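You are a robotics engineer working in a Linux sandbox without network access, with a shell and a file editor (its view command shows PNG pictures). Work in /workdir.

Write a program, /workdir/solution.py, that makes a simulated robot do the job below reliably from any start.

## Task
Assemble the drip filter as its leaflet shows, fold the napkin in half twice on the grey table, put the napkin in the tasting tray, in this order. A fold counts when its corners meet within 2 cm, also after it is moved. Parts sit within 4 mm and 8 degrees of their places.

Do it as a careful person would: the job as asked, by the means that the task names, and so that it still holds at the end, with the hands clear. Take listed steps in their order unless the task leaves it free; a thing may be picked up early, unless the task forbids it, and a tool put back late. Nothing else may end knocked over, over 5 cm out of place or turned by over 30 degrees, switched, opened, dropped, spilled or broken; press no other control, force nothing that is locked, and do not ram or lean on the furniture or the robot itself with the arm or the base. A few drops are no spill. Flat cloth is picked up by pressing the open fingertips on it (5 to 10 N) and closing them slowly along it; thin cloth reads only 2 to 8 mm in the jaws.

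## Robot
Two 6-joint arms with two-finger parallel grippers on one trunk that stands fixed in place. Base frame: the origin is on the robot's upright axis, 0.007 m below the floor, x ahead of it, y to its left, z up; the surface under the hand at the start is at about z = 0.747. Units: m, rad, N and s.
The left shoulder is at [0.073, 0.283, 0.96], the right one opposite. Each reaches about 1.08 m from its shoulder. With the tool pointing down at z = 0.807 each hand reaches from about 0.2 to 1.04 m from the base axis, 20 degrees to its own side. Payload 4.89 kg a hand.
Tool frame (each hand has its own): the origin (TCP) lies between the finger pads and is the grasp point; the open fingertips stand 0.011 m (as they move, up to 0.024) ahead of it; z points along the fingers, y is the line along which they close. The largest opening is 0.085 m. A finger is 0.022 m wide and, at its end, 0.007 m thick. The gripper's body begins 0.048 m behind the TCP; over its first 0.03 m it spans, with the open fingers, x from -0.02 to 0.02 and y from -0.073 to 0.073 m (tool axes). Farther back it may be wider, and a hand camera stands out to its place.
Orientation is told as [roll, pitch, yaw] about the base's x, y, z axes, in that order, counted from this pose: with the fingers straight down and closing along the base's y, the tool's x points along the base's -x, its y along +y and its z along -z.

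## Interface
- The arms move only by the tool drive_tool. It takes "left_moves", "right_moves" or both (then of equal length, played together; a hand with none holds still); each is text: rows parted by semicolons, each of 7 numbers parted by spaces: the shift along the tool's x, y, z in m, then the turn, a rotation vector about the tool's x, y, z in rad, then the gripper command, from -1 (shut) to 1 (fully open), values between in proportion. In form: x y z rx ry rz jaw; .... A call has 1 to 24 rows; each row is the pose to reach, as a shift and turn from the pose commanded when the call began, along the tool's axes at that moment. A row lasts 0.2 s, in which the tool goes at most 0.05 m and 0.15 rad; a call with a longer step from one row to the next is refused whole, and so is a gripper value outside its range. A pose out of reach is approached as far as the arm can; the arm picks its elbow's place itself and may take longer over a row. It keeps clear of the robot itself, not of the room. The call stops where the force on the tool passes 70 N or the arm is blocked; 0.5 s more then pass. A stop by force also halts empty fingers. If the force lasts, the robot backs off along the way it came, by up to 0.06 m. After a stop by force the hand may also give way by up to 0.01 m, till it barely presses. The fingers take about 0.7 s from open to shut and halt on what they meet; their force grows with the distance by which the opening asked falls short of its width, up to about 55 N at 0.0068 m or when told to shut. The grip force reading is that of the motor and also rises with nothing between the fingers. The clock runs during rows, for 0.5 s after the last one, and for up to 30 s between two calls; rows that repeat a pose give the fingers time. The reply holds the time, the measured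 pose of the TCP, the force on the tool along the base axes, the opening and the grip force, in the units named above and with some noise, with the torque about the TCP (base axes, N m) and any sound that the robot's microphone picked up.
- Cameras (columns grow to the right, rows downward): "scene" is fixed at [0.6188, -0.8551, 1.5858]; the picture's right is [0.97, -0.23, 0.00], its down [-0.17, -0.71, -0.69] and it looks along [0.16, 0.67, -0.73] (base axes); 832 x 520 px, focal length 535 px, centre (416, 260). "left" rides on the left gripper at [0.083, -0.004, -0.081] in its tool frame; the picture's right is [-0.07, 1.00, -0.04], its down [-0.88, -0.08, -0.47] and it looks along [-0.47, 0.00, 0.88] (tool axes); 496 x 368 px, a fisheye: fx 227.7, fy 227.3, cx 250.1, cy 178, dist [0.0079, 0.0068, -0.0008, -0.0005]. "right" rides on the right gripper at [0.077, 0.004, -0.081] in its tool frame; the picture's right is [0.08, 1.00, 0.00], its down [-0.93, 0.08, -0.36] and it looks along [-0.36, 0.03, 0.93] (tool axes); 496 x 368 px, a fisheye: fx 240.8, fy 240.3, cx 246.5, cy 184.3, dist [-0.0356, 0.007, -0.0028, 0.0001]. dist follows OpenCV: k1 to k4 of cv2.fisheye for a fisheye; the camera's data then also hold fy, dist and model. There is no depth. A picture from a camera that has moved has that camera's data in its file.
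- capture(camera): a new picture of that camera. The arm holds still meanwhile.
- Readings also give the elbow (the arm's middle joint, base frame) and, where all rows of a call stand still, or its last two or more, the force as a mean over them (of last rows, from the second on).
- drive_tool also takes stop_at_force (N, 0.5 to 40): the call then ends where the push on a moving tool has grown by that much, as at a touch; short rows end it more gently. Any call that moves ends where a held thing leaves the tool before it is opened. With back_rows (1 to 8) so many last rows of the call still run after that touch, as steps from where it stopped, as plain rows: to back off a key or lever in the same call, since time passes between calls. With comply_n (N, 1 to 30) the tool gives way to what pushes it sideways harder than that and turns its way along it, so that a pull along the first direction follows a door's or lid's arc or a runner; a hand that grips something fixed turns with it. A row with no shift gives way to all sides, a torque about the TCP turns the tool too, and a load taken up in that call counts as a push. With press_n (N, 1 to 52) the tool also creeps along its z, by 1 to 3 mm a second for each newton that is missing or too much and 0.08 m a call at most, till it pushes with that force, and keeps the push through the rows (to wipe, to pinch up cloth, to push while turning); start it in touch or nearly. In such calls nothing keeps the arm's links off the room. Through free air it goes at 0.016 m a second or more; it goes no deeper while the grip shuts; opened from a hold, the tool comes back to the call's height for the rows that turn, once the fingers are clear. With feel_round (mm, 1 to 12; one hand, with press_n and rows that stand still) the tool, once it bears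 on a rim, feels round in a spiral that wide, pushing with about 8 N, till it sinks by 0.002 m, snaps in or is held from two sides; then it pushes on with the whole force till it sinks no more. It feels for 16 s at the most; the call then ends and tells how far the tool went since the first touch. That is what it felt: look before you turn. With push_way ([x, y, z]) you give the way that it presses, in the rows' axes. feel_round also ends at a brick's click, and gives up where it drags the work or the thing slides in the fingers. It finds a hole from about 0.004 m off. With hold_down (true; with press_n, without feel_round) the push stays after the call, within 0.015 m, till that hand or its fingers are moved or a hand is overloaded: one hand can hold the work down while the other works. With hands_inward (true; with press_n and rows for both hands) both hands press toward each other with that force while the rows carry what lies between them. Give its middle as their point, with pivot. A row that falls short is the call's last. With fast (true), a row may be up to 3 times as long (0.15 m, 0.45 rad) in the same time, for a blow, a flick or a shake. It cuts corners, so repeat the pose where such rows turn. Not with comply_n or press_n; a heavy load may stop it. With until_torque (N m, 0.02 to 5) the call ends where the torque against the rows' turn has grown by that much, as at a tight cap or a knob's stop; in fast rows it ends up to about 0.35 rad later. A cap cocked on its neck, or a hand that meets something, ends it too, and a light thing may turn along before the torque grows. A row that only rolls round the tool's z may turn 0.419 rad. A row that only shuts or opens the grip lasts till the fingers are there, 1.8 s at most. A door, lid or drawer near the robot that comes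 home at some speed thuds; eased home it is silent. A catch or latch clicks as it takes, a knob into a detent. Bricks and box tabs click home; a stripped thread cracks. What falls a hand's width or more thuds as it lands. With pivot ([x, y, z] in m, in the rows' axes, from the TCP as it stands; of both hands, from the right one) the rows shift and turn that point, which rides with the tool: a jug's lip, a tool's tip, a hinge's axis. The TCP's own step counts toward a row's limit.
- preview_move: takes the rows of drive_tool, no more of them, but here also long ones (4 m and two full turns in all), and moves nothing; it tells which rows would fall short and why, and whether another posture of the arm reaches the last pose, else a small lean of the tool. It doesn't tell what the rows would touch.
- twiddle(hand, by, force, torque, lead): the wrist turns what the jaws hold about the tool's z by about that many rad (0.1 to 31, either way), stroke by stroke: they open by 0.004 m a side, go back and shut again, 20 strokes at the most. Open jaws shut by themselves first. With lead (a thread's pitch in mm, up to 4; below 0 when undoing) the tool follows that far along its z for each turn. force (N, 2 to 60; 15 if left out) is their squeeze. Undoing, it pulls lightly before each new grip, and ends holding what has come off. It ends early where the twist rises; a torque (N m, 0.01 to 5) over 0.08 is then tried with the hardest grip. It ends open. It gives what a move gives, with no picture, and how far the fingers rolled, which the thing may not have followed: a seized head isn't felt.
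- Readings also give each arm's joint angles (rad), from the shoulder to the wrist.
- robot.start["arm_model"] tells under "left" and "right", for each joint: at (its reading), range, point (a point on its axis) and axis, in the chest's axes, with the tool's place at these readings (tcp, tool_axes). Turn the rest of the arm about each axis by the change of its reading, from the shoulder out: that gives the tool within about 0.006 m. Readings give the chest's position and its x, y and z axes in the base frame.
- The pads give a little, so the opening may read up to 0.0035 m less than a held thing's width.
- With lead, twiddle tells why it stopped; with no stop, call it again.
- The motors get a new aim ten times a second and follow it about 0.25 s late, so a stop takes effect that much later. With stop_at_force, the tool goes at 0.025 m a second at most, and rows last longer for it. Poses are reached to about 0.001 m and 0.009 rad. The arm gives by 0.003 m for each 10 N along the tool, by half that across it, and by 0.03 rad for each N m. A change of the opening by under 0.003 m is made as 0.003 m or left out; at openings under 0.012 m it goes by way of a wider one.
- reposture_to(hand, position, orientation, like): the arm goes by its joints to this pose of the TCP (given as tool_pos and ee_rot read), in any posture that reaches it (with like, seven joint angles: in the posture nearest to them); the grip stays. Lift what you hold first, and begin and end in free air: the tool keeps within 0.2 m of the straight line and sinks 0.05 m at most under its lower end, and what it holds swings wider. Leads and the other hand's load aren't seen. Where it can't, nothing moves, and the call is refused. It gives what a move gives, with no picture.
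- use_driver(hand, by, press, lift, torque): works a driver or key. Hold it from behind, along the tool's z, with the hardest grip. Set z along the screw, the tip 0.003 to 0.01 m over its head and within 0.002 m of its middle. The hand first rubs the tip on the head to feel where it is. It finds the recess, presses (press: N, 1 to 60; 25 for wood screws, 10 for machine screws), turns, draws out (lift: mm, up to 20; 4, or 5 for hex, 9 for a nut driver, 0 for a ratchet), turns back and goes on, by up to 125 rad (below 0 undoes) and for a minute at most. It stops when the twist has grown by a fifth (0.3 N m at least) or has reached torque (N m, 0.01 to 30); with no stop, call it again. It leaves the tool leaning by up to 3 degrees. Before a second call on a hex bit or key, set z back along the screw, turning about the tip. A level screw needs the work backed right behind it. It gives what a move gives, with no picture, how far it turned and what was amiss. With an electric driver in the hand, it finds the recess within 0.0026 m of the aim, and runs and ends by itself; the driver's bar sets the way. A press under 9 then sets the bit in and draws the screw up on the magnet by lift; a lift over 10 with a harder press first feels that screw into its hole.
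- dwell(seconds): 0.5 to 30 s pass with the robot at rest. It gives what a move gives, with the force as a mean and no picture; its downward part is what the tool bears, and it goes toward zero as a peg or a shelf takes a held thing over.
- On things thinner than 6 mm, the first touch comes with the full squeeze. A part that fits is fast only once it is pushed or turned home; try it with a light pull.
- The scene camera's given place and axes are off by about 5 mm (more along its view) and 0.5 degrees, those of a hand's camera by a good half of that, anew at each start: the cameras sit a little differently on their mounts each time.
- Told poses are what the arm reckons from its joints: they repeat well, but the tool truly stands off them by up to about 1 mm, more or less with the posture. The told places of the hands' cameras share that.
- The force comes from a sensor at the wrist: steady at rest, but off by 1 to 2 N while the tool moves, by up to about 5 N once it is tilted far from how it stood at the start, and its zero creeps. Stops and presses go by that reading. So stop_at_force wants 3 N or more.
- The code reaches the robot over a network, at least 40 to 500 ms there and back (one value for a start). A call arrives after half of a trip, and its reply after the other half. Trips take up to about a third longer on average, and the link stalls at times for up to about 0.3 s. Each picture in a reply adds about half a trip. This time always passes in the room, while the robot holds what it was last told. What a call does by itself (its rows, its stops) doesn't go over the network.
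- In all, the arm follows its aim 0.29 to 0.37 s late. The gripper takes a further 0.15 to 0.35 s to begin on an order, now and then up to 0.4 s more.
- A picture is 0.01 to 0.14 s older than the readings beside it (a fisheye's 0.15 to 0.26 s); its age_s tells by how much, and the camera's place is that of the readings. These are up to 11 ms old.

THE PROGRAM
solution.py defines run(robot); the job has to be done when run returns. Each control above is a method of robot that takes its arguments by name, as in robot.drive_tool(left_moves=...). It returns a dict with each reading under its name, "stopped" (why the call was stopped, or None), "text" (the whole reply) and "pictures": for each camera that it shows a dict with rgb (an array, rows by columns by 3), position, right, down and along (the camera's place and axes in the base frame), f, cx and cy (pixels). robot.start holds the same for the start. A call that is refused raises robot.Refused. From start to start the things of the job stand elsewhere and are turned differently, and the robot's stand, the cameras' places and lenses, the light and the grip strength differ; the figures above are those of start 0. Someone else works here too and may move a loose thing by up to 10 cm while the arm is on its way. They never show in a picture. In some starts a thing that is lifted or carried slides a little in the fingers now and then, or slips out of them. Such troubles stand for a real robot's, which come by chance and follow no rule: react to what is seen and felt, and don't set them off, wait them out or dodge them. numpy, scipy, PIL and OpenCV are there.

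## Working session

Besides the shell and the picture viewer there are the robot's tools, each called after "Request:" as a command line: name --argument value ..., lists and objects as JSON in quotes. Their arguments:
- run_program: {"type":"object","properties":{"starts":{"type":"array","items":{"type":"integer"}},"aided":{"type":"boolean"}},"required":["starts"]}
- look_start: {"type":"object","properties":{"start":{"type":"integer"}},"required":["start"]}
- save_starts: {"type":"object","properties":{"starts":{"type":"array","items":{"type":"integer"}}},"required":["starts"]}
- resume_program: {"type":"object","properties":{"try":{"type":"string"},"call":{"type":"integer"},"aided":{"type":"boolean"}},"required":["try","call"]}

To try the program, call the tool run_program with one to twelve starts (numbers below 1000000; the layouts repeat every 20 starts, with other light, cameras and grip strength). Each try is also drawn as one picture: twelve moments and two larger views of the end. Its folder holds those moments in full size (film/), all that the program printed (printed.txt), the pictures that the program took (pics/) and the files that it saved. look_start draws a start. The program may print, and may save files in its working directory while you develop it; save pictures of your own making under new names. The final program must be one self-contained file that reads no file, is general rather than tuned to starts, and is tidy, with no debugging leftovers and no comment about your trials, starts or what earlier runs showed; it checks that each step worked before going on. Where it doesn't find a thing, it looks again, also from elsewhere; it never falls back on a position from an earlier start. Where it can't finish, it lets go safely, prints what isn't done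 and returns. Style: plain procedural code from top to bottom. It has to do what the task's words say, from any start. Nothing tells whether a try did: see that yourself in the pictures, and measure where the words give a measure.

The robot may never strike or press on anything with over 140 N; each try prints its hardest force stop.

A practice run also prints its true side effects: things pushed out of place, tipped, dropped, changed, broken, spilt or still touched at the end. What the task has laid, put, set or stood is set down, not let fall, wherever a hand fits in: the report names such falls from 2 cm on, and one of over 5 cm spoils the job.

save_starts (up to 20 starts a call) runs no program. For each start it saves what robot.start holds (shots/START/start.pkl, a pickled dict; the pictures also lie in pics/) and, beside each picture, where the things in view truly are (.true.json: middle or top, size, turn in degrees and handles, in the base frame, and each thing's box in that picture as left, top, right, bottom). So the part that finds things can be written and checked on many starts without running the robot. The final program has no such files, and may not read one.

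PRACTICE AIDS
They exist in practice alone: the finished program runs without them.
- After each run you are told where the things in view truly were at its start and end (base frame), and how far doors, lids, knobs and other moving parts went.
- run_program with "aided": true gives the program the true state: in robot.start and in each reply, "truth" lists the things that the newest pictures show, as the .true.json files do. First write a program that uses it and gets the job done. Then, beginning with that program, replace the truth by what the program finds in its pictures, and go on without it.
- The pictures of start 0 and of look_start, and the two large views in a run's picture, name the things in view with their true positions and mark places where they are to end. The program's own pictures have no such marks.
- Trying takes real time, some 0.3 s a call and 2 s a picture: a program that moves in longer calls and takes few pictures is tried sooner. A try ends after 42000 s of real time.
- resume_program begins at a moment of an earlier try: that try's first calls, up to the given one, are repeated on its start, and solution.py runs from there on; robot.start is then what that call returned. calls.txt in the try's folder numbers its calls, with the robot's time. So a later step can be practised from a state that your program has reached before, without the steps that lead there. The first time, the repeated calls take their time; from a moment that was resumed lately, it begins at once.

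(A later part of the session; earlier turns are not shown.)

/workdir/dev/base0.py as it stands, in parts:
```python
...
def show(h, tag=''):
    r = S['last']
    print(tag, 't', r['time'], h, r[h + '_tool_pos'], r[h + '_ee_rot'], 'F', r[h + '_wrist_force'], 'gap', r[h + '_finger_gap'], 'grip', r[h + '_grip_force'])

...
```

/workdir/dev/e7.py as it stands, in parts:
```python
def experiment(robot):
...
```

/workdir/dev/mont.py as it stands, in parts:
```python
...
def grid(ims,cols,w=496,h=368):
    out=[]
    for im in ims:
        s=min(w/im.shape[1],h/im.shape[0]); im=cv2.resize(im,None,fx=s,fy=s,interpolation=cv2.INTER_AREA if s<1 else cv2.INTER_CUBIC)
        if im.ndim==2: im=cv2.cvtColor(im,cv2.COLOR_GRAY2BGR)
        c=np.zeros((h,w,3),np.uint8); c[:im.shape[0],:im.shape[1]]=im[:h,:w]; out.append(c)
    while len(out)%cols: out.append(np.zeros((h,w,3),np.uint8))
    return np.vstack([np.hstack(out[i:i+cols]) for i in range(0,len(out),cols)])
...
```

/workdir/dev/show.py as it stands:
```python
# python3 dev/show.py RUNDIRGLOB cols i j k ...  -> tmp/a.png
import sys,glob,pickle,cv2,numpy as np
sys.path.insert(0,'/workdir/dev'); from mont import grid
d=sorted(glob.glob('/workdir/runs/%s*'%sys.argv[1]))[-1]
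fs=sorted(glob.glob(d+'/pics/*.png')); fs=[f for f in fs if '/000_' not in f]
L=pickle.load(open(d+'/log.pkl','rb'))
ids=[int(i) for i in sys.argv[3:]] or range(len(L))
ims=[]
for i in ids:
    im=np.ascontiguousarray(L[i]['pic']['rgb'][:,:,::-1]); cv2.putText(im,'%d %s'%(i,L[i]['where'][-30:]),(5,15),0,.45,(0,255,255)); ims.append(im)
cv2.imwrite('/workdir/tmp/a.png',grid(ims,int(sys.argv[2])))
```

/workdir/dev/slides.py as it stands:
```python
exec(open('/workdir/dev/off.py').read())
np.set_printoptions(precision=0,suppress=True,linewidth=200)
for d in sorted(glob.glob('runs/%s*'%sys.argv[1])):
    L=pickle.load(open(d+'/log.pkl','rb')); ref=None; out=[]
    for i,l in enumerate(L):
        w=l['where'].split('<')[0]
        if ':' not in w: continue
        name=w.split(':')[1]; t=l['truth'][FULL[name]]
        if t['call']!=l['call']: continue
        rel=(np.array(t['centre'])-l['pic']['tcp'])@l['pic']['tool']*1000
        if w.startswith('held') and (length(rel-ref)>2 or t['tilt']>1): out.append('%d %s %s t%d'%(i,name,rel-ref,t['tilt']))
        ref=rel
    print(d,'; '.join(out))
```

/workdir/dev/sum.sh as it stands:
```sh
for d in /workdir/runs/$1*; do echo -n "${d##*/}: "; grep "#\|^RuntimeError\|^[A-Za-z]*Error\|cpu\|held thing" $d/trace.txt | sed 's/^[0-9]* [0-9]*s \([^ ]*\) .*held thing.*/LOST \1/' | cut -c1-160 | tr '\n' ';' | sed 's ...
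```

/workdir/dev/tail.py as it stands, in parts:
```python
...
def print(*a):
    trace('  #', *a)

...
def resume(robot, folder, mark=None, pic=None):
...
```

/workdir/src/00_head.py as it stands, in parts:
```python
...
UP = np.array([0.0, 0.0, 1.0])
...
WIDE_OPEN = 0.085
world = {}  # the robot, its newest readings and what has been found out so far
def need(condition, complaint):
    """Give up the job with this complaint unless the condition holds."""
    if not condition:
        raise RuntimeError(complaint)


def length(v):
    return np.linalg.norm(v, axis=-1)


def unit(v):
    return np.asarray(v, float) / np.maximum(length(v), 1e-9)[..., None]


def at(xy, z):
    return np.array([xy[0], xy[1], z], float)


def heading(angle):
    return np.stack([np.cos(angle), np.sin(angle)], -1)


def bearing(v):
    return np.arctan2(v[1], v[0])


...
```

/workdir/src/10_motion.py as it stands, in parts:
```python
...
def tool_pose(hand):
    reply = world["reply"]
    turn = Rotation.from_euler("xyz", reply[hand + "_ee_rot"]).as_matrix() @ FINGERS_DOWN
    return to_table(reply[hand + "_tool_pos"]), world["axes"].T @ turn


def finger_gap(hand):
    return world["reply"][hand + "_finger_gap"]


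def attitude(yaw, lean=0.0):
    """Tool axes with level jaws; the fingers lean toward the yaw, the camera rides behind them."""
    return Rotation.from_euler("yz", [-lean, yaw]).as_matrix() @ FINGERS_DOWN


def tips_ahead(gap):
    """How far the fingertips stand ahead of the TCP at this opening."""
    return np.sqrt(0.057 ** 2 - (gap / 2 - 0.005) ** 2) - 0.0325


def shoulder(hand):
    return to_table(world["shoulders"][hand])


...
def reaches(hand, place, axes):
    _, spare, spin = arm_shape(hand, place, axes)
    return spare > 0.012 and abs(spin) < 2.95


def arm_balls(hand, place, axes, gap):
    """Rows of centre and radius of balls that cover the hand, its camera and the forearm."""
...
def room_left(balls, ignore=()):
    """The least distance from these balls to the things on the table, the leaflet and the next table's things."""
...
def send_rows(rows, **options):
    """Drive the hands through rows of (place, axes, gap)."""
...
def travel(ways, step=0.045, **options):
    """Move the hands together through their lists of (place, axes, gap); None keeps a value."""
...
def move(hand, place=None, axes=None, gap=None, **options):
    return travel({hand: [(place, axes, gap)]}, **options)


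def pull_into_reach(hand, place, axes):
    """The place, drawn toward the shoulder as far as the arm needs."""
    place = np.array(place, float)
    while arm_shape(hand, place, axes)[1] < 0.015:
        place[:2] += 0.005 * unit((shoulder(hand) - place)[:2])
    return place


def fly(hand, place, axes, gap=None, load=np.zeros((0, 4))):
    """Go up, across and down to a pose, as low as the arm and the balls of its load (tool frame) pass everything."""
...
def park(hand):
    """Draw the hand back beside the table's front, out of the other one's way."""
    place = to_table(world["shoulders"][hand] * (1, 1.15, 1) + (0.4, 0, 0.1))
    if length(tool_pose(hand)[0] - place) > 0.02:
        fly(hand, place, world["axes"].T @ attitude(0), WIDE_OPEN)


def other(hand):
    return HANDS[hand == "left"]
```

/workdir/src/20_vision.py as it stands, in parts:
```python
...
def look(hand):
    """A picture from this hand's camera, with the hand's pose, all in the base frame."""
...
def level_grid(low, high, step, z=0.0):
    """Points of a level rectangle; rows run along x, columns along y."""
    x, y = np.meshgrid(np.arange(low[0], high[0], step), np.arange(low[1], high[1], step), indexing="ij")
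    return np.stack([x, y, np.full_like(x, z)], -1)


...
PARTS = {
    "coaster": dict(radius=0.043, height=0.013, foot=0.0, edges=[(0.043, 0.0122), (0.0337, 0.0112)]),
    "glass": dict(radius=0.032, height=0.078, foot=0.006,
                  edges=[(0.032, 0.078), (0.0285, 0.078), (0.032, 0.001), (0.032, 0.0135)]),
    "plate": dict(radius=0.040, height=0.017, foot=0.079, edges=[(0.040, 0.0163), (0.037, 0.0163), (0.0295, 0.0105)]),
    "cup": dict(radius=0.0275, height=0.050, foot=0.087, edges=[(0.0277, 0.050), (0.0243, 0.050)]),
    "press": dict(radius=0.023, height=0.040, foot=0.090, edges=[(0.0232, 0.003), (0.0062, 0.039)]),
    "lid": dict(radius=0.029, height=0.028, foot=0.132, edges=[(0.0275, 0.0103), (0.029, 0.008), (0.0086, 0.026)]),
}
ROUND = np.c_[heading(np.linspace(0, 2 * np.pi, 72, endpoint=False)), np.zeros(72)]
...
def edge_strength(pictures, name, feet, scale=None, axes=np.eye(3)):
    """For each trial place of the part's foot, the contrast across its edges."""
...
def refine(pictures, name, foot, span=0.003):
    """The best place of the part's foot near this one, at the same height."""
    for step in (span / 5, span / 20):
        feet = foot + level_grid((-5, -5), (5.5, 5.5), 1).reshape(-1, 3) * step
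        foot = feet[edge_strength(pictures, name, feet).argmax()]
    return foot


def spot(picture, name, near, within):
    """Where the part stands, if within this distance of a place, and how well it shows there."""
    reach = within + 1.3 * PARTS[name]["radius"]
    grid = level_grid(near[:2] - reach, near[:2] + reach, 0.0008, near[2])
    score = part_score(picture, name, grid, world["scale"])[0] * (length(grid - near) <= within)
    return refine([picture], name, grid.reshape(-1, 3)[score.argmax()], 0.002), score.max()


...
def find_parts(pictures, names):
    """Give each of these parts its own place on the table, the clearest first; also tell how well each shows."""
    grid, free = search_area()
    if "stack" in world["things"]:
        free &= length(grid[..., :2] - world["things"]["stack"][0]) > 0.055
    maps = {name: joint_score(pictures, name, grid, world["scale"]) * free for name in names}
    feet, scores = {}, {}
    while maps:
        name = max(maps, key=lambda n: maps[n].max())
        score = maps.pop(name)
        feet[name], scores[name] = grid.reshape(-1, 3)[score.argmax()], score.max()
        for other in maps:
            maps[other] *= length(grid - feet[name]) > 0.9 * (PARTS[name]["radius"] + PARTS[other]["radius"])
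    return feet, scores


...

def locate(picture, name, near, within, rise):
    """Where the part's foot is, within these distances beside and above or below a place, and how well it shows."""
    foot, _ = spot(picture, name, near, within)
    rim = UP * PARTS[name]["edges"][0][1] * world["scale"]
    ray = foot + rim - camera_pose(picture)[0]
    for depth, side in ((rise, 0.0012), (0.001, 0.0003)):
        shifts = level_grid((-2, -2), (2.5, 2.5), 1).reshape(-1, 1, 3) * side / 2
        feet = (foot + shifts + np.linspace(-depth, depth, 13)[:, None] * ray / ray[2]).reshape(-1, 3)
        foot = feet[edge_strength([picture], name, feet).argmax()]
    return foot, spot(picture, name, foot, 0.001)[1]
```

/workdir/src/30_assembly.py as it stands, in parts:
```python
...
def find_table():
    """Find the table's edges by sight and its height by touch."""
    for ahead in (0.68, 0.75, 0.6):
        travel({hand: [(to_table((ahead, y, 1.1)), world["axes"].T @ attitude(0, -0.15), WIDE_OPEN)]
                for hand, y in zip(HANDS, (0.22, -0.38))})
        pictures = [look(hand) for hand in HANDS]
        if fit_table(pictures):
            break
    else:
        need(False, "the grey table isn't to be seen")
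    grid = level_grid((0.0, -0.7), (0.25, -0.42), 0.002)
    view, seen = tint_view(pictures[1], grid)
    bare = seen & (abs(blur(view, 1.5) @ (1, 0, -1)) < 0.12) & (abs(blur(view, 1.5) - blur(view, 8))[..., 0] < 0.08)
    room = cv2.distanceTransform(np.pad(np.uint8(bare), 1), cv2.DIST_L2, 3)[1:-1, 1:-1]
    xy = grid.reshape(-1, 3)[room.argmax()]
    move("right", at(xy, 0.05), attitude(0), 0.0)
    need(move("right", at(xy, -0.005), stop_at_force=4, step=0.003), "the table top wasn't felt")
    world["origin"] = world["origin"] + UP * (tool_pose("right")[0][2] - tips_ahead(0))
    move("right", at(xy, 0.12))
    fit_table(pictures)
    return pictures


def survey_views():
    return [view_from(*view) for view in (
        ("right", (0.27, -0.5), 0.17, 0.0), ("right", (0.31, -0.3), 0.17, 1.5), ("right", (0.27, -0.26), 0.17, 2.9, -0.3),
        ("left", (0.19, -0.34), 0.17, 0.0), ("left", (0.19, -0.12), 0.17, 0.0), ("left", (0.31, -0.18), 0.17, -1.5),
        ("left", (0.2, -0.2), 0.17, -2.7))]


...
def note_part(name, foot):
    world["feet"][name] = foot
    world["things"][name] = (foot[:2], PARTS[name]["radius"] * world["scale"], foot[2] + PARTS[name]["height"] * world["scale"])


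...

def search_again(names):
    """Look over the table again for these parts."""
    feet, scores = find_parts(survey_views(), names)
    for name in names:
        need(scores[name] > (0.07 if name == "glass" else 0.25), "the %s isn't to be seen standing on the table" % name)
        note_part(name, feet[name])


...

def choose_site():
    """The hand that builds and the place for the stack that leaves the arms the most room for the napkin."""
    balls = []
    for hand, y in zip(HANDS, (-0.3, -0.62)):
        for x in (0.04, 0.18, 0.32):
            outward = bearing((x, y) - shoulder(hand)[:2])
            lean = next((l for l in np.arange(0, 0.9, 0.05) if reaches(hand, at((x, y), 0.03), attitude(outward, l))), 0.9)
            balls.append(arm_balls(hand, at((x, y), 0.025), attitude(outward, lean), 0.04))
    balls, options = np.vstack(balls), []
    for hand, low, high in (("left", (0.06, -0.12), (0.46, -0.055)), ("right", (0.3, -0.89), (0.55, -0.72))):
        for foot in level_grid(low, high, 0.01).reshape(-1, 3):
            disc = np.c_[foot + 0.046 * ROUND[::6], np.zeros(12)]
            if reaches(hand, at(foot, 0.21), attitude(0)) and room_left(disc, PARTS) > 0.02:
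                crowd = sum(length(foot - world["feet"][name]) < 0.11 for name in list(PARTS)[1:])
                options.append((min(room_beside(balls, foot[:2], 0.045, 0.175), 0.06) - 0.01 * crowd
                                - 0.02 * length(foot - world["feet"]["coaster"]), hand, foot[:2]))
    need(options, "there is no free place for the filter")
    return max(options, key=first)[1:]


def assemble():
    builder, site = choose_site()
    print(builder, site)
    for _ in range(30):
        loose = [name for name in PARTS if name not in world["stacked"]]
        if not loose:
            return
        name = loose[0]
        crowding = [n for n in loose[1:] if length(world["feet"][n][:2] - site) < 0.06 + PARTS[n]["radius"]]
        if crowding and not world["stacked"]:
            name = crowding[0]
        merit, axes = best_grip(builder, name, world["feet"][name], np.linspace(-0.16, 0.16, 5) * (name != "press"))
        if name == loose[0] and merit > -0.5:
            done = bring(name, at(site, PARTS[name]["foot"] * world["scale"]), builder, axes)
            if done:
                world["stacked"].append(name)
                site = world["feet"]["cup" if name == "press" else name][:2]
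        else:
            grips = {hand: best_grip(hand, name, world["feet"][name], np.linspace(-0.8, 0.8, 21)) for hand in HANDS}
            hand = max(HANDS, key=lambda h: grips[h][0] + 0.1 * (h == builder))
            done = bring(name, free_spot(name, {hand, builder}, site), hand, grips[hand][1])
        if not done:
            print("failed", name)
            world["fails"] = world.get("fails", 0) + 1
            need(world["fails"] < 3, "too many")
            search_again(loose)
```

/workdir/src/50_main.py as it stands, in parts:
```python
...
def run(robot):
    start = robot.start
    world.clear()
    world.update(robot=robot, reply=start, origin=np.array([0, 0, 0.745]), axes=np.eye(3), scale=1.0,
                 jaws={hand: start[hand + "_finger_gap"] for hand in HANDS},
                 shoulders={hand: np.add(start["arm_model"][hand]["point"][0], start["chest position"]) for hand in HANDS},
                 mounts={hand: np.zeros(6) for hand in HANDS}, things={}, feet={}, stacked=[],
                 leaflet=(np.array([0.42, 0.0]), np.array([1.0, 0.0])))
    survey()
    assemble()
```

View /workdir/tmp/a.png

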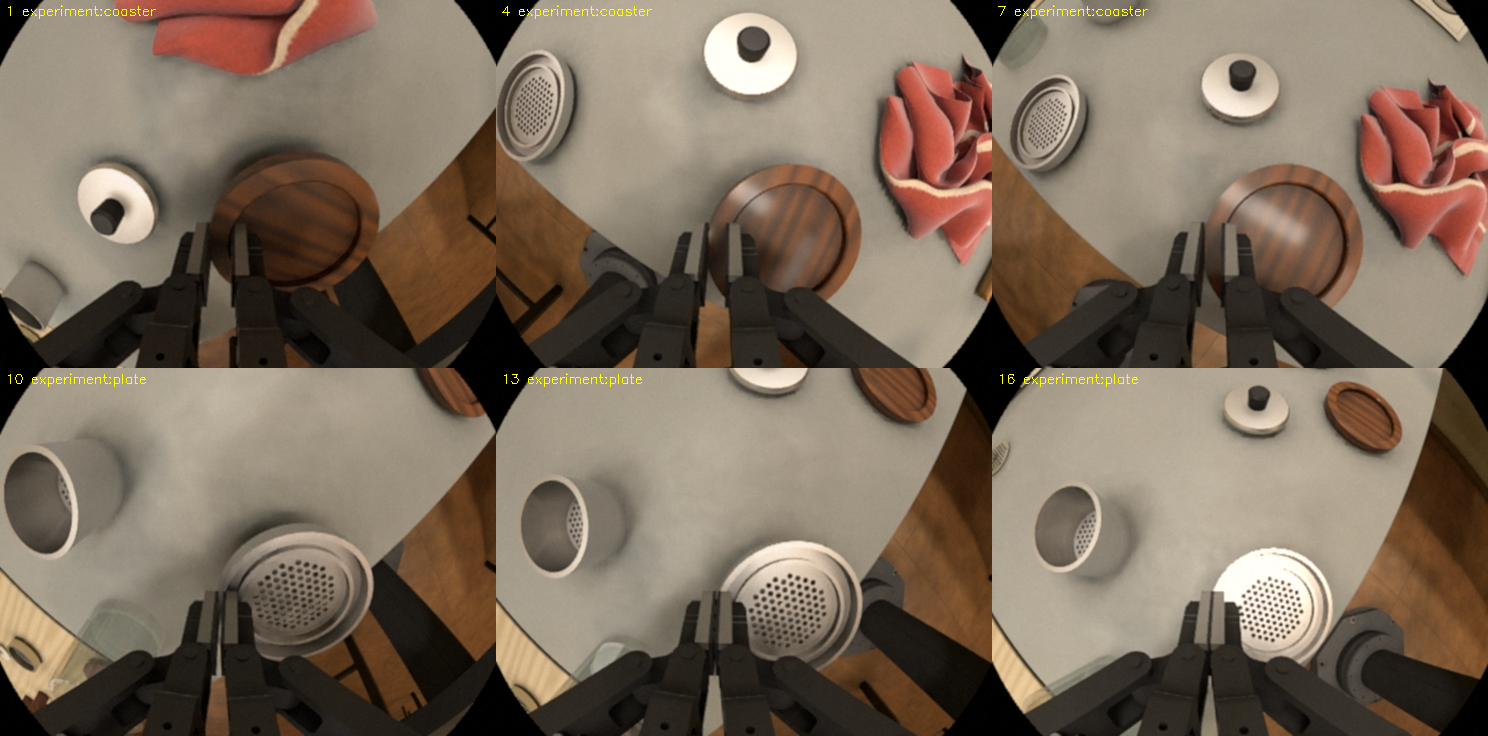

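```bash
cd /workdir && python3 - <<'EOF'
p='src/20_vision.py'; s=open(p).read()
s=s[:s.index('def locate(')]
s=s.replace('foot=0.079,','foot=0.0785,').replace('foot=0.087,','foot=0.0862,').replace('foot=0.090,','foot=0.088,').replace('foot=0.132,','foot=0.130,')
s=s.replace('''    if "stack" in world["things"]:
        free &= length(grid[..., :2] - world["things"]["stack"][0]) > 0.055
''','''    if "coaster" not in names:
        free &= length(grid - world["feet"]["coaster"]) > 0.055
''')
open(p,'w').write(s)

p='src/10_motion.py'; s=open(p).read()
s=s.replace('''def pull_into_reach''','''def feel_down(hand, place):
    """Sink till something is touched at or up to 5 mm under this place. Tells how far above it that was."""
    for _ in range(3):
        before = tool_pose(hand)[0][2]
        move(hand, place - 0.005 * UP, stop_at_force=3.5, step=0.003)
        height = tool_pose(hand)[0][2]
        if height < place[2] + 0.0015 or height > before - 0.0006:
            break
    return height - place[2]


def work_fingers(hand, gap):
    """Open or close to this gap while the fingertips stay where they are."""
    place, axes = tool_pose(hand)
    now = finger_gap(hand)
    gaps = np.linspace(now, gap, max(2, int(abs(gap - now) / 0.004) + 1))[1:]
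    send_rows({hand: [(place + axes[:, 2] * (tips_ahead(now) - tips_ahead(g)), axes, g) for g in gaps]})


def pull_into_reach''')
open(p,'w').write(s)

p='src/30_assembly.py'; s=open(p).read()
s=s.replace('''    need(move("right", at(xy, -0.005), stop_at_force=4, step=0.003), "the table top wasn't felt")
    world["origin"] = world["origin"] + UP * (tool_pose("right")[0][2] - tips_ahead(0))
''','''    need(feel_down("right", at(xy, -0.005)) > 0, "the table top wasn't felt")
    world["origin"] = world["origin"] + UP * (tool_pose("right")[0][2] - tips_ahead(0) + 0.0005)
''').replace('move("right", at(xy, 0.05), attitude(0), 0.0)','move("right", at(xy, 0.055), attitude(0), 0.0)')
s=s[:s.index('def search_again')]+'''def search_again():
    """Look over the table again for every part that has nothing stacked on it."""
    if len(world["stacked"]) == 1:
        world["stacked"] = []
    names = [name for name in PARTS if name not in world["stacked"]]
    for _ in range(2):
        pictures = survey_views()
        feet, scores = find_parts(pictures, names)
        missing = [name for name in names if scores[name] < (0.06 if name == "glass" else 0.22)]
        if not missing:
            break
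    need(not missing, "not to be seen standing on the table: " + ", ".join(missing))
    for name in names:
        note_part(name, refine(pictures, name, feet[name]))


# ---------------------------------------------------------------- handling the filter's parts

# How each part is held, at the kit's nominal size: the width between the pads, how far the grip
# lies beside the part's axis (where a rim is pinched), the heights of the gripped face's top and
# of the fingertips, and the play that the fingers have on each side when they come and go.
GRIPS = {
    "coaster": [dict(width=0.012, aside=0.037, top=0.012, tips=0.006, play=0.006)],
    "glass": [dict(width=0.064, aside=0.0, top=0.078, tips=0.046, play=0.008)],
    "plate": [dict(width=0.080, aside=0.0, top=0.0165, tips=0.003, play=0.008),
              dict(width=0.0045, aside=0.0377, top=0.0165, tips=0.012, play=0.005)],
    "cup": [dict(width=0.055, aside=0.0, top=0.050, tips=0.020, play=0.008)],
    "press": [dict(width=0.0135, aside=0.0, top=0.040, tips=0.030, play=0.006)],
    "lid": [dict(width=0.018, aside=0.0, top=0.028, tips=0.014, play=0.008)],
}


def grip_offset(grip, axes):
    """From the part's foot to the TCP of a hand that holds it with these axes."""
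    sine, cosine, depth = abs(axes[2, 0]) + 1e-6, -axes[2, 2], grip["top"] - grip["tips"]
    if grip["aside"]:
        forward = 0.011 * cosine - (min(depth / sine, 0.022) * cosine - depth * sine / cosine) / 2
    else:
        forward = (depth - 0.011 * sine) / 2 * sine / cosine + 0.004 * sine
    return (at(forward * unit(axes[:2, 2]), grip["tips"] + 0.011 * sine)
            + axes @ (0, grip["aside"], -tips_ahead(grip["width"])))


def best_yaw(hand, name, foot, grip):
    """The merit of the roomiest way for this hand to hold the part there with this grip, and the tool's axes."""
    outward, best = bearing(foot - shoulder(hand)), (-np.inf, None)
    for turn in np.arange(-3, 3.1, 0.2):
        axes = attitude(outward + turn, grip["lean"])
        place = foot + grip_offset(grip, axes)
        if reaches(hand, place, axes) and reaches(hand, place + 0.025 * UP, axes):
            room = room_left(arm_balls(hand, place, axes, grip["free"]), [name] + world["stacked"] * bool(foot[2]))
            merit = 40 * min(room, 0.012) + 100 * min(room, 0.002) - 2 * abs(grip["lean"]) - 0.02 * abs(turn)
            best = max(best, (merit, axes), key=first)
    return best


def best_grip(hand, name, most_lean):
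    """The merit of the most upright and roomy grip by which this hand can take the part, and that grip."""
    fitting = [grip for grip in GRIPS[name] if grip["width"] * world["scale"] < WIDE_OPEN - 0.003]
    sized = {key: value * world["scale"] for key, value in fitting[world["missed"].count(name) % len(fitting)].items()}
    sized.update(hand=hand, free=min(sized["width"] + 2 * sized["play"], WIDE_OPEN))
    best = (-np.inf, None)
    for lean in sorted(np.arange(-most_lean, most_lean + 0.01, 0.08), key=abs):
        for aside in {sized["aside"], -sized["aside"]} if best[0] < 0.6 - 2 * abs(lean) else ():
            grip = dict(sized, lean=lean, aside=aside)
            merit, grip["axes"] = best_yaw(hand, name, world["feet"][name], grip)
            best = max(best, (merit, grip), key=first)
    return best


def sight(hand, name):
    """Look for the part near where it is thought to stand, and note its place. Tells whether it is there."""
    foot, score = spot(look(hand), name, world["feet"][name], 0.015)
    print(name, "seen", foot - world["feet"][name], "%.2f" % score)
    if score < (0.2 if name == "glass" else 0.35):
        return False
    note_part(name, foot)
    return True


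def holds(grip):
    return finger_gap(grip["hand"]) > max(grip["width"] - 0.0038, 0.0008)


def clear_above(name, grip):
    """How far the hand rises from its grip till the fingertips are well above the part."""
    return UP * (PARTS[name]["height"] * world["scale"] - grip["tips"] + 0.025)


def let_go(name, grip):
    """Open the fingers, in the cup only by a little, and rise clear of the part."""
    hand = grip["hand"]
    place, axes = tool_pose(hand)
    move(hand, place + UP * (0.004 if name == "press" and place[2] > 0.1 else 0.001))
    work_fingers(hand, grip["width"] + 0.003 if name == "press" else grip["free"])
    risen = place + clear_above(name, grip)
    travel({hand: [(risen - 0.015 * UP, None, None), (pull_into_reach(hand, risen, axes), None, None)]}, step=0.015)
    move(hand, gap=max(grip["free"], 0.06))


def take(name, grip):
    """Grip the part that the hand hovers over. Tells the way from its foot to the TCP, or None if that failed."""
    hand, foot = grip["hand"], world["feet"][name]
    place = foot + grip_offset(grip, grip["axes"])
    move(hand, gap=grip["free"])
    move(hand, place + clear_above(name, grip) - 0.018 * UP, grip["axes"])
    if grip["aside"]:
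        high = feel_down(hand, place)
        move(hand, tool_pose(hand)[0] + 0.0008 * UP)
    else:
        high = feel_down(hand, place + 0.005 * UP) + 0.005
    print(name, "grip high %.4f lean %.2f" % (high, grip["lean"]))
    if high < 0.003:
        work_fingers(hand, max(grip["width"] - 0.0065, 0))
        foot, score = spot(look(hand), name, foot, 0.008)
        print("gap %.4f %.2f" % (finger_gap(hand) - grip["width"], score))
        if holds(grip) and score > 0.2:
            return tool_pose(hand)[0] - foot
    world["missed"].append(name)
    let_go(name, grip)
    return None


def seat(name, grip, offset, target, axes):
    """Lower the held part onto the target; where it stops on a rim, try places round about."""
    hand, tries = grip["hand"], []
    sink = UP * (0.052 * world["scale"] if name == "press" and target[2] else 0.01)
    shifts = [radius * heading(bearing(axes[:, 0]) + turn * np.pi / 3) for radius in (0.0014, 0.0028) for turn in (0, 3, 1, 4, 2, 5)]
    for shift in [(0, 0)] + shifts + [None]:
        back_to_best = shift is None or (tries and np.ptp([high for high, _ in tries]) > 0.0025)
        place = min(tries, key=first)[1] if back_to_best else target + offset + at(shift, 0)
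        if tries:
            move(hand, at(tool_pose(hand)[0], place[2]) + sink, step=0.01)
        move(hand, place + sink, axes, step=0.01)
        if not holds(grip):
            return
        tries.append((feel_down(hand, place), place))
        print(name, "high %.4f" % tries[-1][0])
        if back_to_best or tries[-1][0] < 0.0025 or not target[2] or not holds(grip):
            return


def bring(name, grip, target):
    """Take the part and stand it on the target. Tells whether its place is known afterward."""
    hand, axes = grip["hand"], grip["axes"]
    park(other(hand))
    hover = world["feet"][name] + grip_offset(dict(grip, aside=0), axes) + clear_above(name, grip)
    fly(hand, pull_into_reach(hand, hover, axes), axes, max(grip["free"], 0.06))
    if not sight(hand, name):
        return False
    offset = take(name, grip)
    if offset is None:
        return sight(hand, name)
    del world["things"][name]
    load = np.c_[(PARTS[name]["radius"] * world["scale"] * ROUND[::9] - offset) @ axes, np.full(8, 0.004)]
    axes = best_yaw(hand, name, target, grip)[1]
    offset = axes @ grip["axes"].T @ offset
    move(hand, tool_pose(hand)[0] + (0.055 if name == "press" and world["feet"][name][2] else 0.012) * UP, step=0.008)
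    if holds(grip):
        fly(hand, target + offset + UP * (0.07 if name == "press" and target[2] else 0.02), axes, load=load)
    stack_stands = True
    if holds(grip) and target[2]:
        picture = look(hand)
        feet = tool_pose(hand)[0] - offset + np.arange(-0.012, 0.0011, 0.0005)[:, None] * UP
        new = tool_pose(hand)[0] - feet[edge_strength([picture], name, feet).argmax()]
        print("slide %.4f" % (new - offset)[2], ["%.2f" % spot(picture, below, world["feet"][below], 0.004)[1] for below in world["stacked"]])
        offset = new
        stack_stands = any(spot(picture, below, world["feet"][below], 0.004)[1] > 0.2 for below in world["stacked"])
    if holds(grip) and not stack_stands:
        target = world["feet"][name]
        axes, offset = grip["axes"], grip["axes"] @ axes.T @ offset
        fly(hand, target + offset + 0.02 * UP, axes, load=load)
    if holds(grip):
        seat(name, grip, offset, target, axes)
    foot = tool_pose(hand)[0] - tool_pose(hand)[1] @ axes.T @ offset
    note_part(name, at(foot, target[2] * (length((foot - target)[:2]) < 0.03)))
    let_go(name, grip)
    if name == "press" and world["feet"][name][2]:
        axes = attitude(bearing(foot - shoulder(hand)) - 2.4)
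        fly(hand, at(foot, PARTS["lid"]["foot"] + 0.06) - 0.07 * axes[:, 0], axes)
    return stack_stands and sight(hand, name)


def free_spot(name, hands, site):
    """A clear place on the table that these hands reach upright, near to where the part stands."""
    best = (-np.inf, None)
    for foot in level_grid((0.06, -0.56), (0.34, -0.06), 0.02).reshape(-1, 3):
        if all(reaches(hand, at(foot, 0.13), attitude(0)) for hand in hands):
            room = min(room_left(np.array([[*foot, 0.0]]), [name]), length(foot[:2] - site) - 0.06)
            best = max(best, (min(room, 0.075) - 0.03 * length(foot - world["feet"][name]), foot), key=first)
    need(best[0] > PARTS[name]["radius"], "there is no room to put the %s down" % name)
    return best[1]


'''+s[s.index('def choose_site'):s.index('def assemble')]+'''def assemble():
    """Stack the parts in the leaflet's order; one that is in the way, far off or badly seated is first put aside."""
    builder, site = choose_site()
    print(builder, site)
    for _ in range(20):
        name, *later = list(PARTS)[len(world["stacked"]):]
        target = at(site, PARTS[name]["foot"] * world["scale"])
        in_the_way = [n for n in later if name == "coaster" and length(world["feet"][n] - target) < 0.06 + PARTS[n]["radius"]]
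        merit, grip = best_grip(builder, name, 0 if name == "press" else 0.16)
        if in_the_way or merit < -0.5 or world["feet"][name][2]:
            moved = (in_the_way + [name])[0]
            merit, grip = max((best_grip(hand, moved, 0.8) for hand in (builder, other(builder))),
                              key=lambda option: option[0] + 0.15 * bool(option[1] and option[1]["hand"] == builder))
            need(merit > -3, "the %s is out of reach" % moved)
            known = bring(moved, grip, free_spot(moved, {grip["hand"], builder}, site))
        else:
            known = bring(name, grip, target)
        if not known:
            search_again()
        elif length(world["feet"][name] - target) < (0.008 if name == "coaster" else 0.003):
            world["stacked"].append(name)
            if not later:
                return
            site = site + (world["feet"][name][:2] - site) * {"glass": 0.5, "press": 0}.get(name, 1)
    need(False, "the %s won't go into its place" % name)


'''
open(p,'w').write(s)
p='src/50_main.py'; s=open(p).read()
s=s.replace("stacked=[],","stacked=[], missed=[],")
open(p,'w').write(s)
EOF
./build.sh dev
```

```text
(no output)
```

Request:
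run_program --starts '[20,21,24,29,31,35]' --aided true

```text
start 20: the program ran to its end; ended at 237 s after 147 calls; force stops 0; side effects: none; picture: runs/015_start20/film.png
truly, at the start (base frame, m): coaster middle [0.932, 0.117, 0.753], turned -28.0 degrees; tasting glass middle [0.859, 0.391, 0.785], turned -75.0 degrees; filter plate middle [0.64, 0.238, 0.755], turned 139.0 degrees; filter cup middle [0.915, 0.199, 0.771], turned -176.0 degrees; filter press middle [0.691, 0.343, 0.766], turned 3.0 degrees; filter lid middle [0.594, 0.333, 0.76], turned 37.0 degrees; napkin middle [0.814, -0.053, 0.763], its own corners [[0.787, -0.008, 0.748], [0.835, 0.042, 0.764], [0.899, -0.027, 0.749], [0.724, -0.156, 0.748]], 31% lying open; grey table top [0.942, -0.001, 0.747], turned -78.0 degrees; tasting tray top [0.867, -0.36, 0.752], turned -78.0 degrees; tower lid middle [0.572, 0.465, 0.761], turned -71.0 degrees; drip spreader middle [0.684, 0.545, 0.756], turned -84.0 degrees; water vessel middle [0.606, 0.595, 0.787], turned -111.0 degrees; coffee cylinder middle [0.828, 0.562, 0.776], turned -54.0 degrees
truly, at the end (base frame, m): coaster middle [0.902, 0.35, 0.753], turned 8.0 degrees; tasting glass middle [0.901, 0.35, 0.79], turned -77.0 degrees; filter plate middle [0.901, 0.351, 0.83], turned 150.0 degrees; filter cup middle [0.9, 0.35, 0.854], turned -166.0 degrees; filter lid middle [0.9, 0.35, 0.886], turned 42.0 degrees; napkin middle [0.814, -0.053, 0.763], its own corners [[0.787, -0.008, 0.748], [0.835, 0.042, 0.764], [0.899, -0.027, 0.749], [0.724, -0.156, 0.748]], 31% lying open; grey table top [0.942, -0.001, 0.747], turned -78.0 degrees; tasting tray top [0.867, -0.36, 0.752], turned -78.0 degrees;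 coffee cylinder middle [0.828, 0.562, 0.776], turned -54.0 degrees; drip filter leaflet middle [1.123, 0.179, 0.881], turned -76.0 degrees; drip spreader middle [0.684, 0.545, 0.756], turned -84.0 degrees; drip flask middle [0.797, 0.647, 0.779], turned -123.0 degrees; ceramic filter middle [0.678, 0.619, 0.786], turned -95.0 degrees; tower lid middle [0.572, 0.465, 0.761], turned -71.0 degrees; water vessel middle [0.606, 0.595, 0.787], turned -111.0 degrees

start 21: the program ran to its end; ended at 308 s after 185 calls; force stops 0; side effects: none; picture: runs/015_start21/film.png
truly, at the start (base frame, m): coaster middle [0.883, -0.217, 0.745], turned 8.0 degrees; tasting glass middle [0.803, 0.074, 0.78], turned 91.0 degrees; filter plate middle [0.649, -0.033, 0.747], turned 79.0 degrees; filter cup middle [0.793, -0.008, 0.765], turned 93.0 degrees; filter press middle [1.009, -0.011, 0.759], turned 173.0 degrees; filter lid middle [0.739, -0.179, 0.753], turned 1.0 degrees; napkin middle [0.768, -0.386, 0.752], its own corners [[0.743, -0.342, 0.738], [0.806, -0.292, 0.746], [0.874, -0.362, 0.738], [0.673, -0.476, 0.738]], 33% lying open; grey table top [0.897, -0.352, 0.738], turned -99.0 degrees; tasting tray top [0.75, -0.667, 0.742], turned -92.0 degrees; tasting tray middle [0.75, -0.667, 0.751], turned -92.0 degrees; tower lid middle [0.715, 0.188, 0.752], turned -91.0 degrees
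truly, at the end (base frame, m): coaster middle [0.867, 0.071, 0.745], turned -10.0 degrees; tasting glass middle [0.868, 0.071, 0.786], turned 103.0 degrees; filter plate middle [0.868, 0.071, 0.831], turned 95.0 degrees; filter cup middle [0.868, 0.07, 0.857], turned 69.0 degrees; filter lid middle [0.868, 0.069, 0.892], turned 20.0 degrees; napkin middle [0.768, -0.386, 0.752], its own corners [[0.743, -0.342, 0.738], [0.806, -0.292, 0.746], [0.874, -0.362, 0.738], [0.673, -0.476, 0.738]], 33% lying open; grey table top [0.897, -0.352, 0.738], turned -99.0 degrees; tasting tray top [0.75, -0.667, 0.742], turned -92.0 degrees; coffee cylinder middle [0.924, 0.145, 0.767], turned -127.0 degrees; tower lid middle [0.715, 0.188, 0.752], turned -91.0 degrees; drip spreader middle [0.831, 0.258, 0.747], turned -149.0 degrees; ceramic filter middle [0.886, 0.321, 0.772], turned -150.0 degrees; drip flask middle [0.99, 0.308, 0.773], turned -87.0 degrees; water vessel middle [0.734, 0.363, 0.778], turned -95.0 degrees; tower pillar middle [0.805, 0.399, 0.766], turned -91.0 degrees; drip filter leaflet middle [1.156, -0.239, 0.877], turned -101.0 degrees

start 24: the program ran to its end; ended at 351 s after 178 calls; force stops 0; side effects: none; picture: runs/015_start24/film.png
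truly, at the start (base frame, m): coaster middle [0.909, -0.213, 0.749], turned -79.0 degrees; tasting glass middle [1.021, -0.125, 0.781], turned 57.0 degrees; filter plate middle [0.751, -0.133, 0.751], turned -101.0 degrees; filter cup middle [0.903, 0.064, 0.767], turned 7.0 degrees; filter press middle [0.771, 0.125, 0.762], turned 26.0 degrees; filter lid middle [0.734, -0.001, 0.757], turned -128.0 degrees; napkin middle [0.801, -0.357, 0.76], its own corners [[0.788, -0.31, 0.743], [0.811, -0.283, 0.772], [0.919, -0.416, 0.743], [0.699, -0.447, 0.745]], 32% lying open; grey table top [0.918, -0.332, 0.743], turned -99.0 degrees; tasting tray top [0.656, -0.633, 0.748], turned -92.0 degrees; tasting tray middle [0.656, -0.633, 0.758], turned -92.0 degrees
truly, at the end (base frame, m): coaster middle [0.895, -0.642, 0.749], turned -106.0 degrees; tasting glass middle [0.894, -0.642, 0.787], turned 27.0 degrees; filter plate middle [0.895, -0.642, 0.828], turned -139.0 degrees; filter cup middle [0.895, -0.642, 0.854], turned -41.0 degrees; filter press middle [0.922, -0.525, 0.756], turned 163.0 degrees; filter lid middle [0.734, -0.001, 0.757], turned -128.0 degrees; napkin middle [0.801, -0.357, 0.76], its own corners [[0.788, -0.31, 0.743], [0.812, -0.282, 0.771], [0.92, -0.416, 0.743], [0.699, -0.447, 0.746]], 32% lying open; grey table top [0.918, -0.332, 0.743], turned -99.0 degrees; tasting tray top [0.656, -0.633, 0.748], turned -92.0 degrees; coffee cylinder middle [0.905, 0.192, 0.772], turned -134.0 degrees; drip spreader middle [0.849, 0.275, 0.751], turned -113.0 degrees; drip filter leaflet middle [1.184, -0.126, 0.865], turned -97.0 degrees; tower lid middle [0.721, 0.299, 0.757], turned -144.0 degrees; tasting tray middle [0.656, -0.633, 0.758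], turned -92.0 degrees; ceramic filter middle [0.914, 0.336, 0.778], turned -43.0 degrees; drip flask middle [1.009, 0.307, 0.775], turned -123.0 degrees
RuntimeError: not to be seen standing on the table: press

start 29: the program ran to its end; ended at 580 s after 301 calls; force stops 0; side effects: none; picture: runs/015_start29/film.png
truly, at the start (base frame, m): coaster middle [0.875, -0.255, 0.751], turned -77.0 degrees; tasting glass middle [0.711, -0.055, 0.786], turned -39.0 degrees; filter plate middle [0.736, 0.079, 0.753], turned 61.0 degrees; filter cup middle [1.019, -0.054, 0.771], turned 35.0 degrees; filter press middle [0.87, 0.056, 0.765], turned -28.0 degrees; filter lid middle [0.906, -0.072, 0.759], turned 73.0 degrees; napkin middle [0.789, -0.362, 0.762], its own corners [[0.765, -0.308, 0.745], [0.816, -0.262, 0.76], [0.824, -0.298, 0.767], [0.719, -0.485, 0.745]], 28% lying open; grey table top [0.893, -0.369, 0.744], turned -103.0 degrees; tasting tray top [0.673, -0.663, 0.749], turned -103.0 degrees; tasting tray middle [0.673, -0.663, 0.758], turned -103.0 degrees
truly, at the end (base frame, m): coaster middle [0.896, -0.657, 0.751], turned -104.0 degrees; tasting glass middle [0.895, -0.657, 0.792], turned -83.0 degrees; filter plate middle [0.897, -0.657, 0.836], turned 9.0 degrees; filter cup middle [0.897, -0.657, 0.862], turned 6.0 degrees; filter press middle [0.897, -0.656, 0.859], turned -88.0 degrees; filter lid middle [0.898, -0.657, 0.897], turned 34.0 degrees; napkin middle [0.789, -0.363, 0.763], its own corners [[0.765, -0.308, 0.746], [0.819, -0.263, 0.765], [0.828, -0.297, 0.773], [0.719, -0.485, 0.745]], 28% lying open; grey table top [0.893, -0.369, 0.744], turned -103.0 degrees; tasting tray top [0.673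, -0.663, 0.749], turned -103.0 degrees; tasting tray middle [0.673, -0.663, 0.758], turned -103.0 degrees; knurled dome nut middle [0.786, 0.518, 0.755], turned -112.0 degrees; knurled dome nut middle [0.779, 0.402, 0.755], turned -162.0 degrees

start 31: the program ran to its end; ended at 254 s after 125 calls; force stops 0; side effects: none; picture: runs/015_start31/film.png
truly, at the start (base frame, m): coaster middle [0.768, 0.064, 0.745], turned -161.0 degrees; tasting glass middle [0.99, 0.015, 0.779], turned 50.0 degrees; filter plate middle [0.74, 0.241, 0.748], turned -29.0 degrees; filter cup middle [0.689, 0.338, 0.765], turned 165.0 degrees; filter press middle [0.945, 0.262, 0.76], turned -156.0 degrees; filter lid middle [0.623, 0.19, 0.753], turned -141.0 degrees; napkin middle [0.804, -0.149, 0.755], its own corners [[0.773, -0.104, 0.739], [0.775, -0.063, 0.762], [0.919, -0.159, 0.739], [0.74, -0.248, 0.739]], 33% lying open; grey table top [0.955, -0.055, 0.739], turned -79.0 degrees; tasting tray top [0.863, -0.426, 0.744], turned -67.0 degrees; coffee cylinder middle [0.775, 0.444, 0.768], turned -81.0 degrees; tower lid middle [0.564, 0.443, 0.753], turned -86.0 degrees; drip spreader middle [0.708, 0.497, 0.748], turned -37.0 degrees; water vessel middle [0.621, 0.543, 0.774], turned -102.0 degrees; ceramic filter middle [0.724, 0.575, 0.777], turned -39.0 degrees; drip flask middle [0.825, 0.585, 0.773], turned -122.0 degrees; tasting tray middle [0.863, -0.426, 0.754], turned -67.0 degrees
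truly, at the end (base frame, m): coaster middle [0.929, 0.303, 0.745], turned -142.0 degrees; tasting glass middle [0.902, 0.097, 0.772], turned -2.0 degrees; filter plate middle [0.74, 0.241, 0.748], turned -29.0 degrees; filter cup middle [0.689, 0.338, 0.765], turned 165.0 degrees; filter press middle [0.819, 0.215, 0.76], turned -163.0 degrees; filter lid middle [0.623, 0.19, 0.753], turned -141.0 degrees; napkin middle [0.804, -0.149, 0.755], its own corners [[0.773, -0.104, 0.739], [0.775, -0.063, 0.762], [0.919, -0.159, 0.739], [0.74, -0.248, 0.739]], 33% lying open; grey table top [0.955, -0.055, 0.739], turned -79.0 degrees; tasting tray top [0.863, -0.426, 0.744], turned -67.0 degrees; coffee cylinder middle [0.775, 0.444, 0.768], turned -81.0 degrees; drip spreader middle [0.708, 0.497, 0.748], turned -37.0 degrees; tower lid middle [0.564, 0.443, 0.753], turned -86.0 degrees; drip filter leaflet middle [1.141, 0.195, 0.875], turned -80.0 degrees; water vessel middle [0.621, 0.543, 0.774], turned -102.0 degrees; ceramic filter middle [0.724, 0.575, 0.777], turned -39.0 degrees; drip flask middle [0.825, 0.585, 0.773], turned -122.0 degrees
RuntimeError: not to be seen standing on the table: glass

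start 35: the program ran to its end; ended at 423 s after 203 calls; force stops 0; side effects: none; picture: runs/015_start35/film.png
truly, at the start (base frame, m): coaster middle [0.943, -0.202, 0.746], turned -153.0 degrees; tasting glass middle [0.956, 0.063, 0.778], turned 146.0 degrees; filter plate middle [0.739, 0.052, 0.748], turned 89.0 degrees; filter cup middle [0.742, -0.25, 0.764], turned 37.0 degrees; filter press middle [0.906, -0.111, 0.759], turned -54.0 degrees; filter lid middle [0.82, -0.044, 0.754], turned -89.0 degrees; napkin middle [0.793, -0.384, 0.758], its own corners [[0.765, -0.339, 0.741], [0.889, -0.357, 0.742], [0.942, -0.401, 0.741], [0.692, -0.452, 0.741]], 29% lying open; grey table top [0.918, -0.354, 0.74], turned -96.0 degrees; tasting tray top [0.764, -0.675, 0.745], turned -96.0 degrees; tower lid middle [0.689, 0.188, 0.754], turned -54.0 degrees; tasting tray middle [0.764, -0.675, 0.755], turned -96.0 degrees
truly, at the end (base frame, m): coaster middle [0.86, 0.071, 0.746], turned -60.0 degrees; tasting glass middle [0.859, 0.072, 0.783], turned 157.0 degrees; filter plate middle [0.86, 0.072, 0.823], turned 94.0 degrees; filter cup middle [0.86, 0.072, 0.847], turned 131.0 degrees; filter lid middle [0.86, 0.072, 0.878], turned -81.0 degrees; napkin middle [0.793, -0.384, 0.758], its own corners [[0.765, -0.339, 0.741], [0.889, -0.357, 0.742], [0.942, -0.401, 0.741], [0.692, -0.452, 0.741]], 29% lying open; grey table top [0.918, -0.354, 0.74], turned -96.0 degrees; tasting tray top [0.764, -0.675, 0.745], turned -96.0 degrees; coffee cylinder middle [0.947, 0.174, 0.769], turned -103.0 degrees; drip spreader middle [0.847, 0.242, 0.749], turned -89.0 degrees; tower lid middle [0.689, 0.188, 0.754], turned -54.0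 degrees; water vessel middle [0.797, 0.318, 0.78], turned -80.0 degrees; drip flask middle [0.98, 0.294, 0.774], turned -118.0 degrees; ceramic filter middle [0.875, 0.336, 0.775], turned -153.0 degrees; tower pillar middle [0.84, 0.393, 0.772], turned -96.0 degrees; knurled dome nut middle [0.71, 0.374, 0.751], turned -81.0 degrees
```

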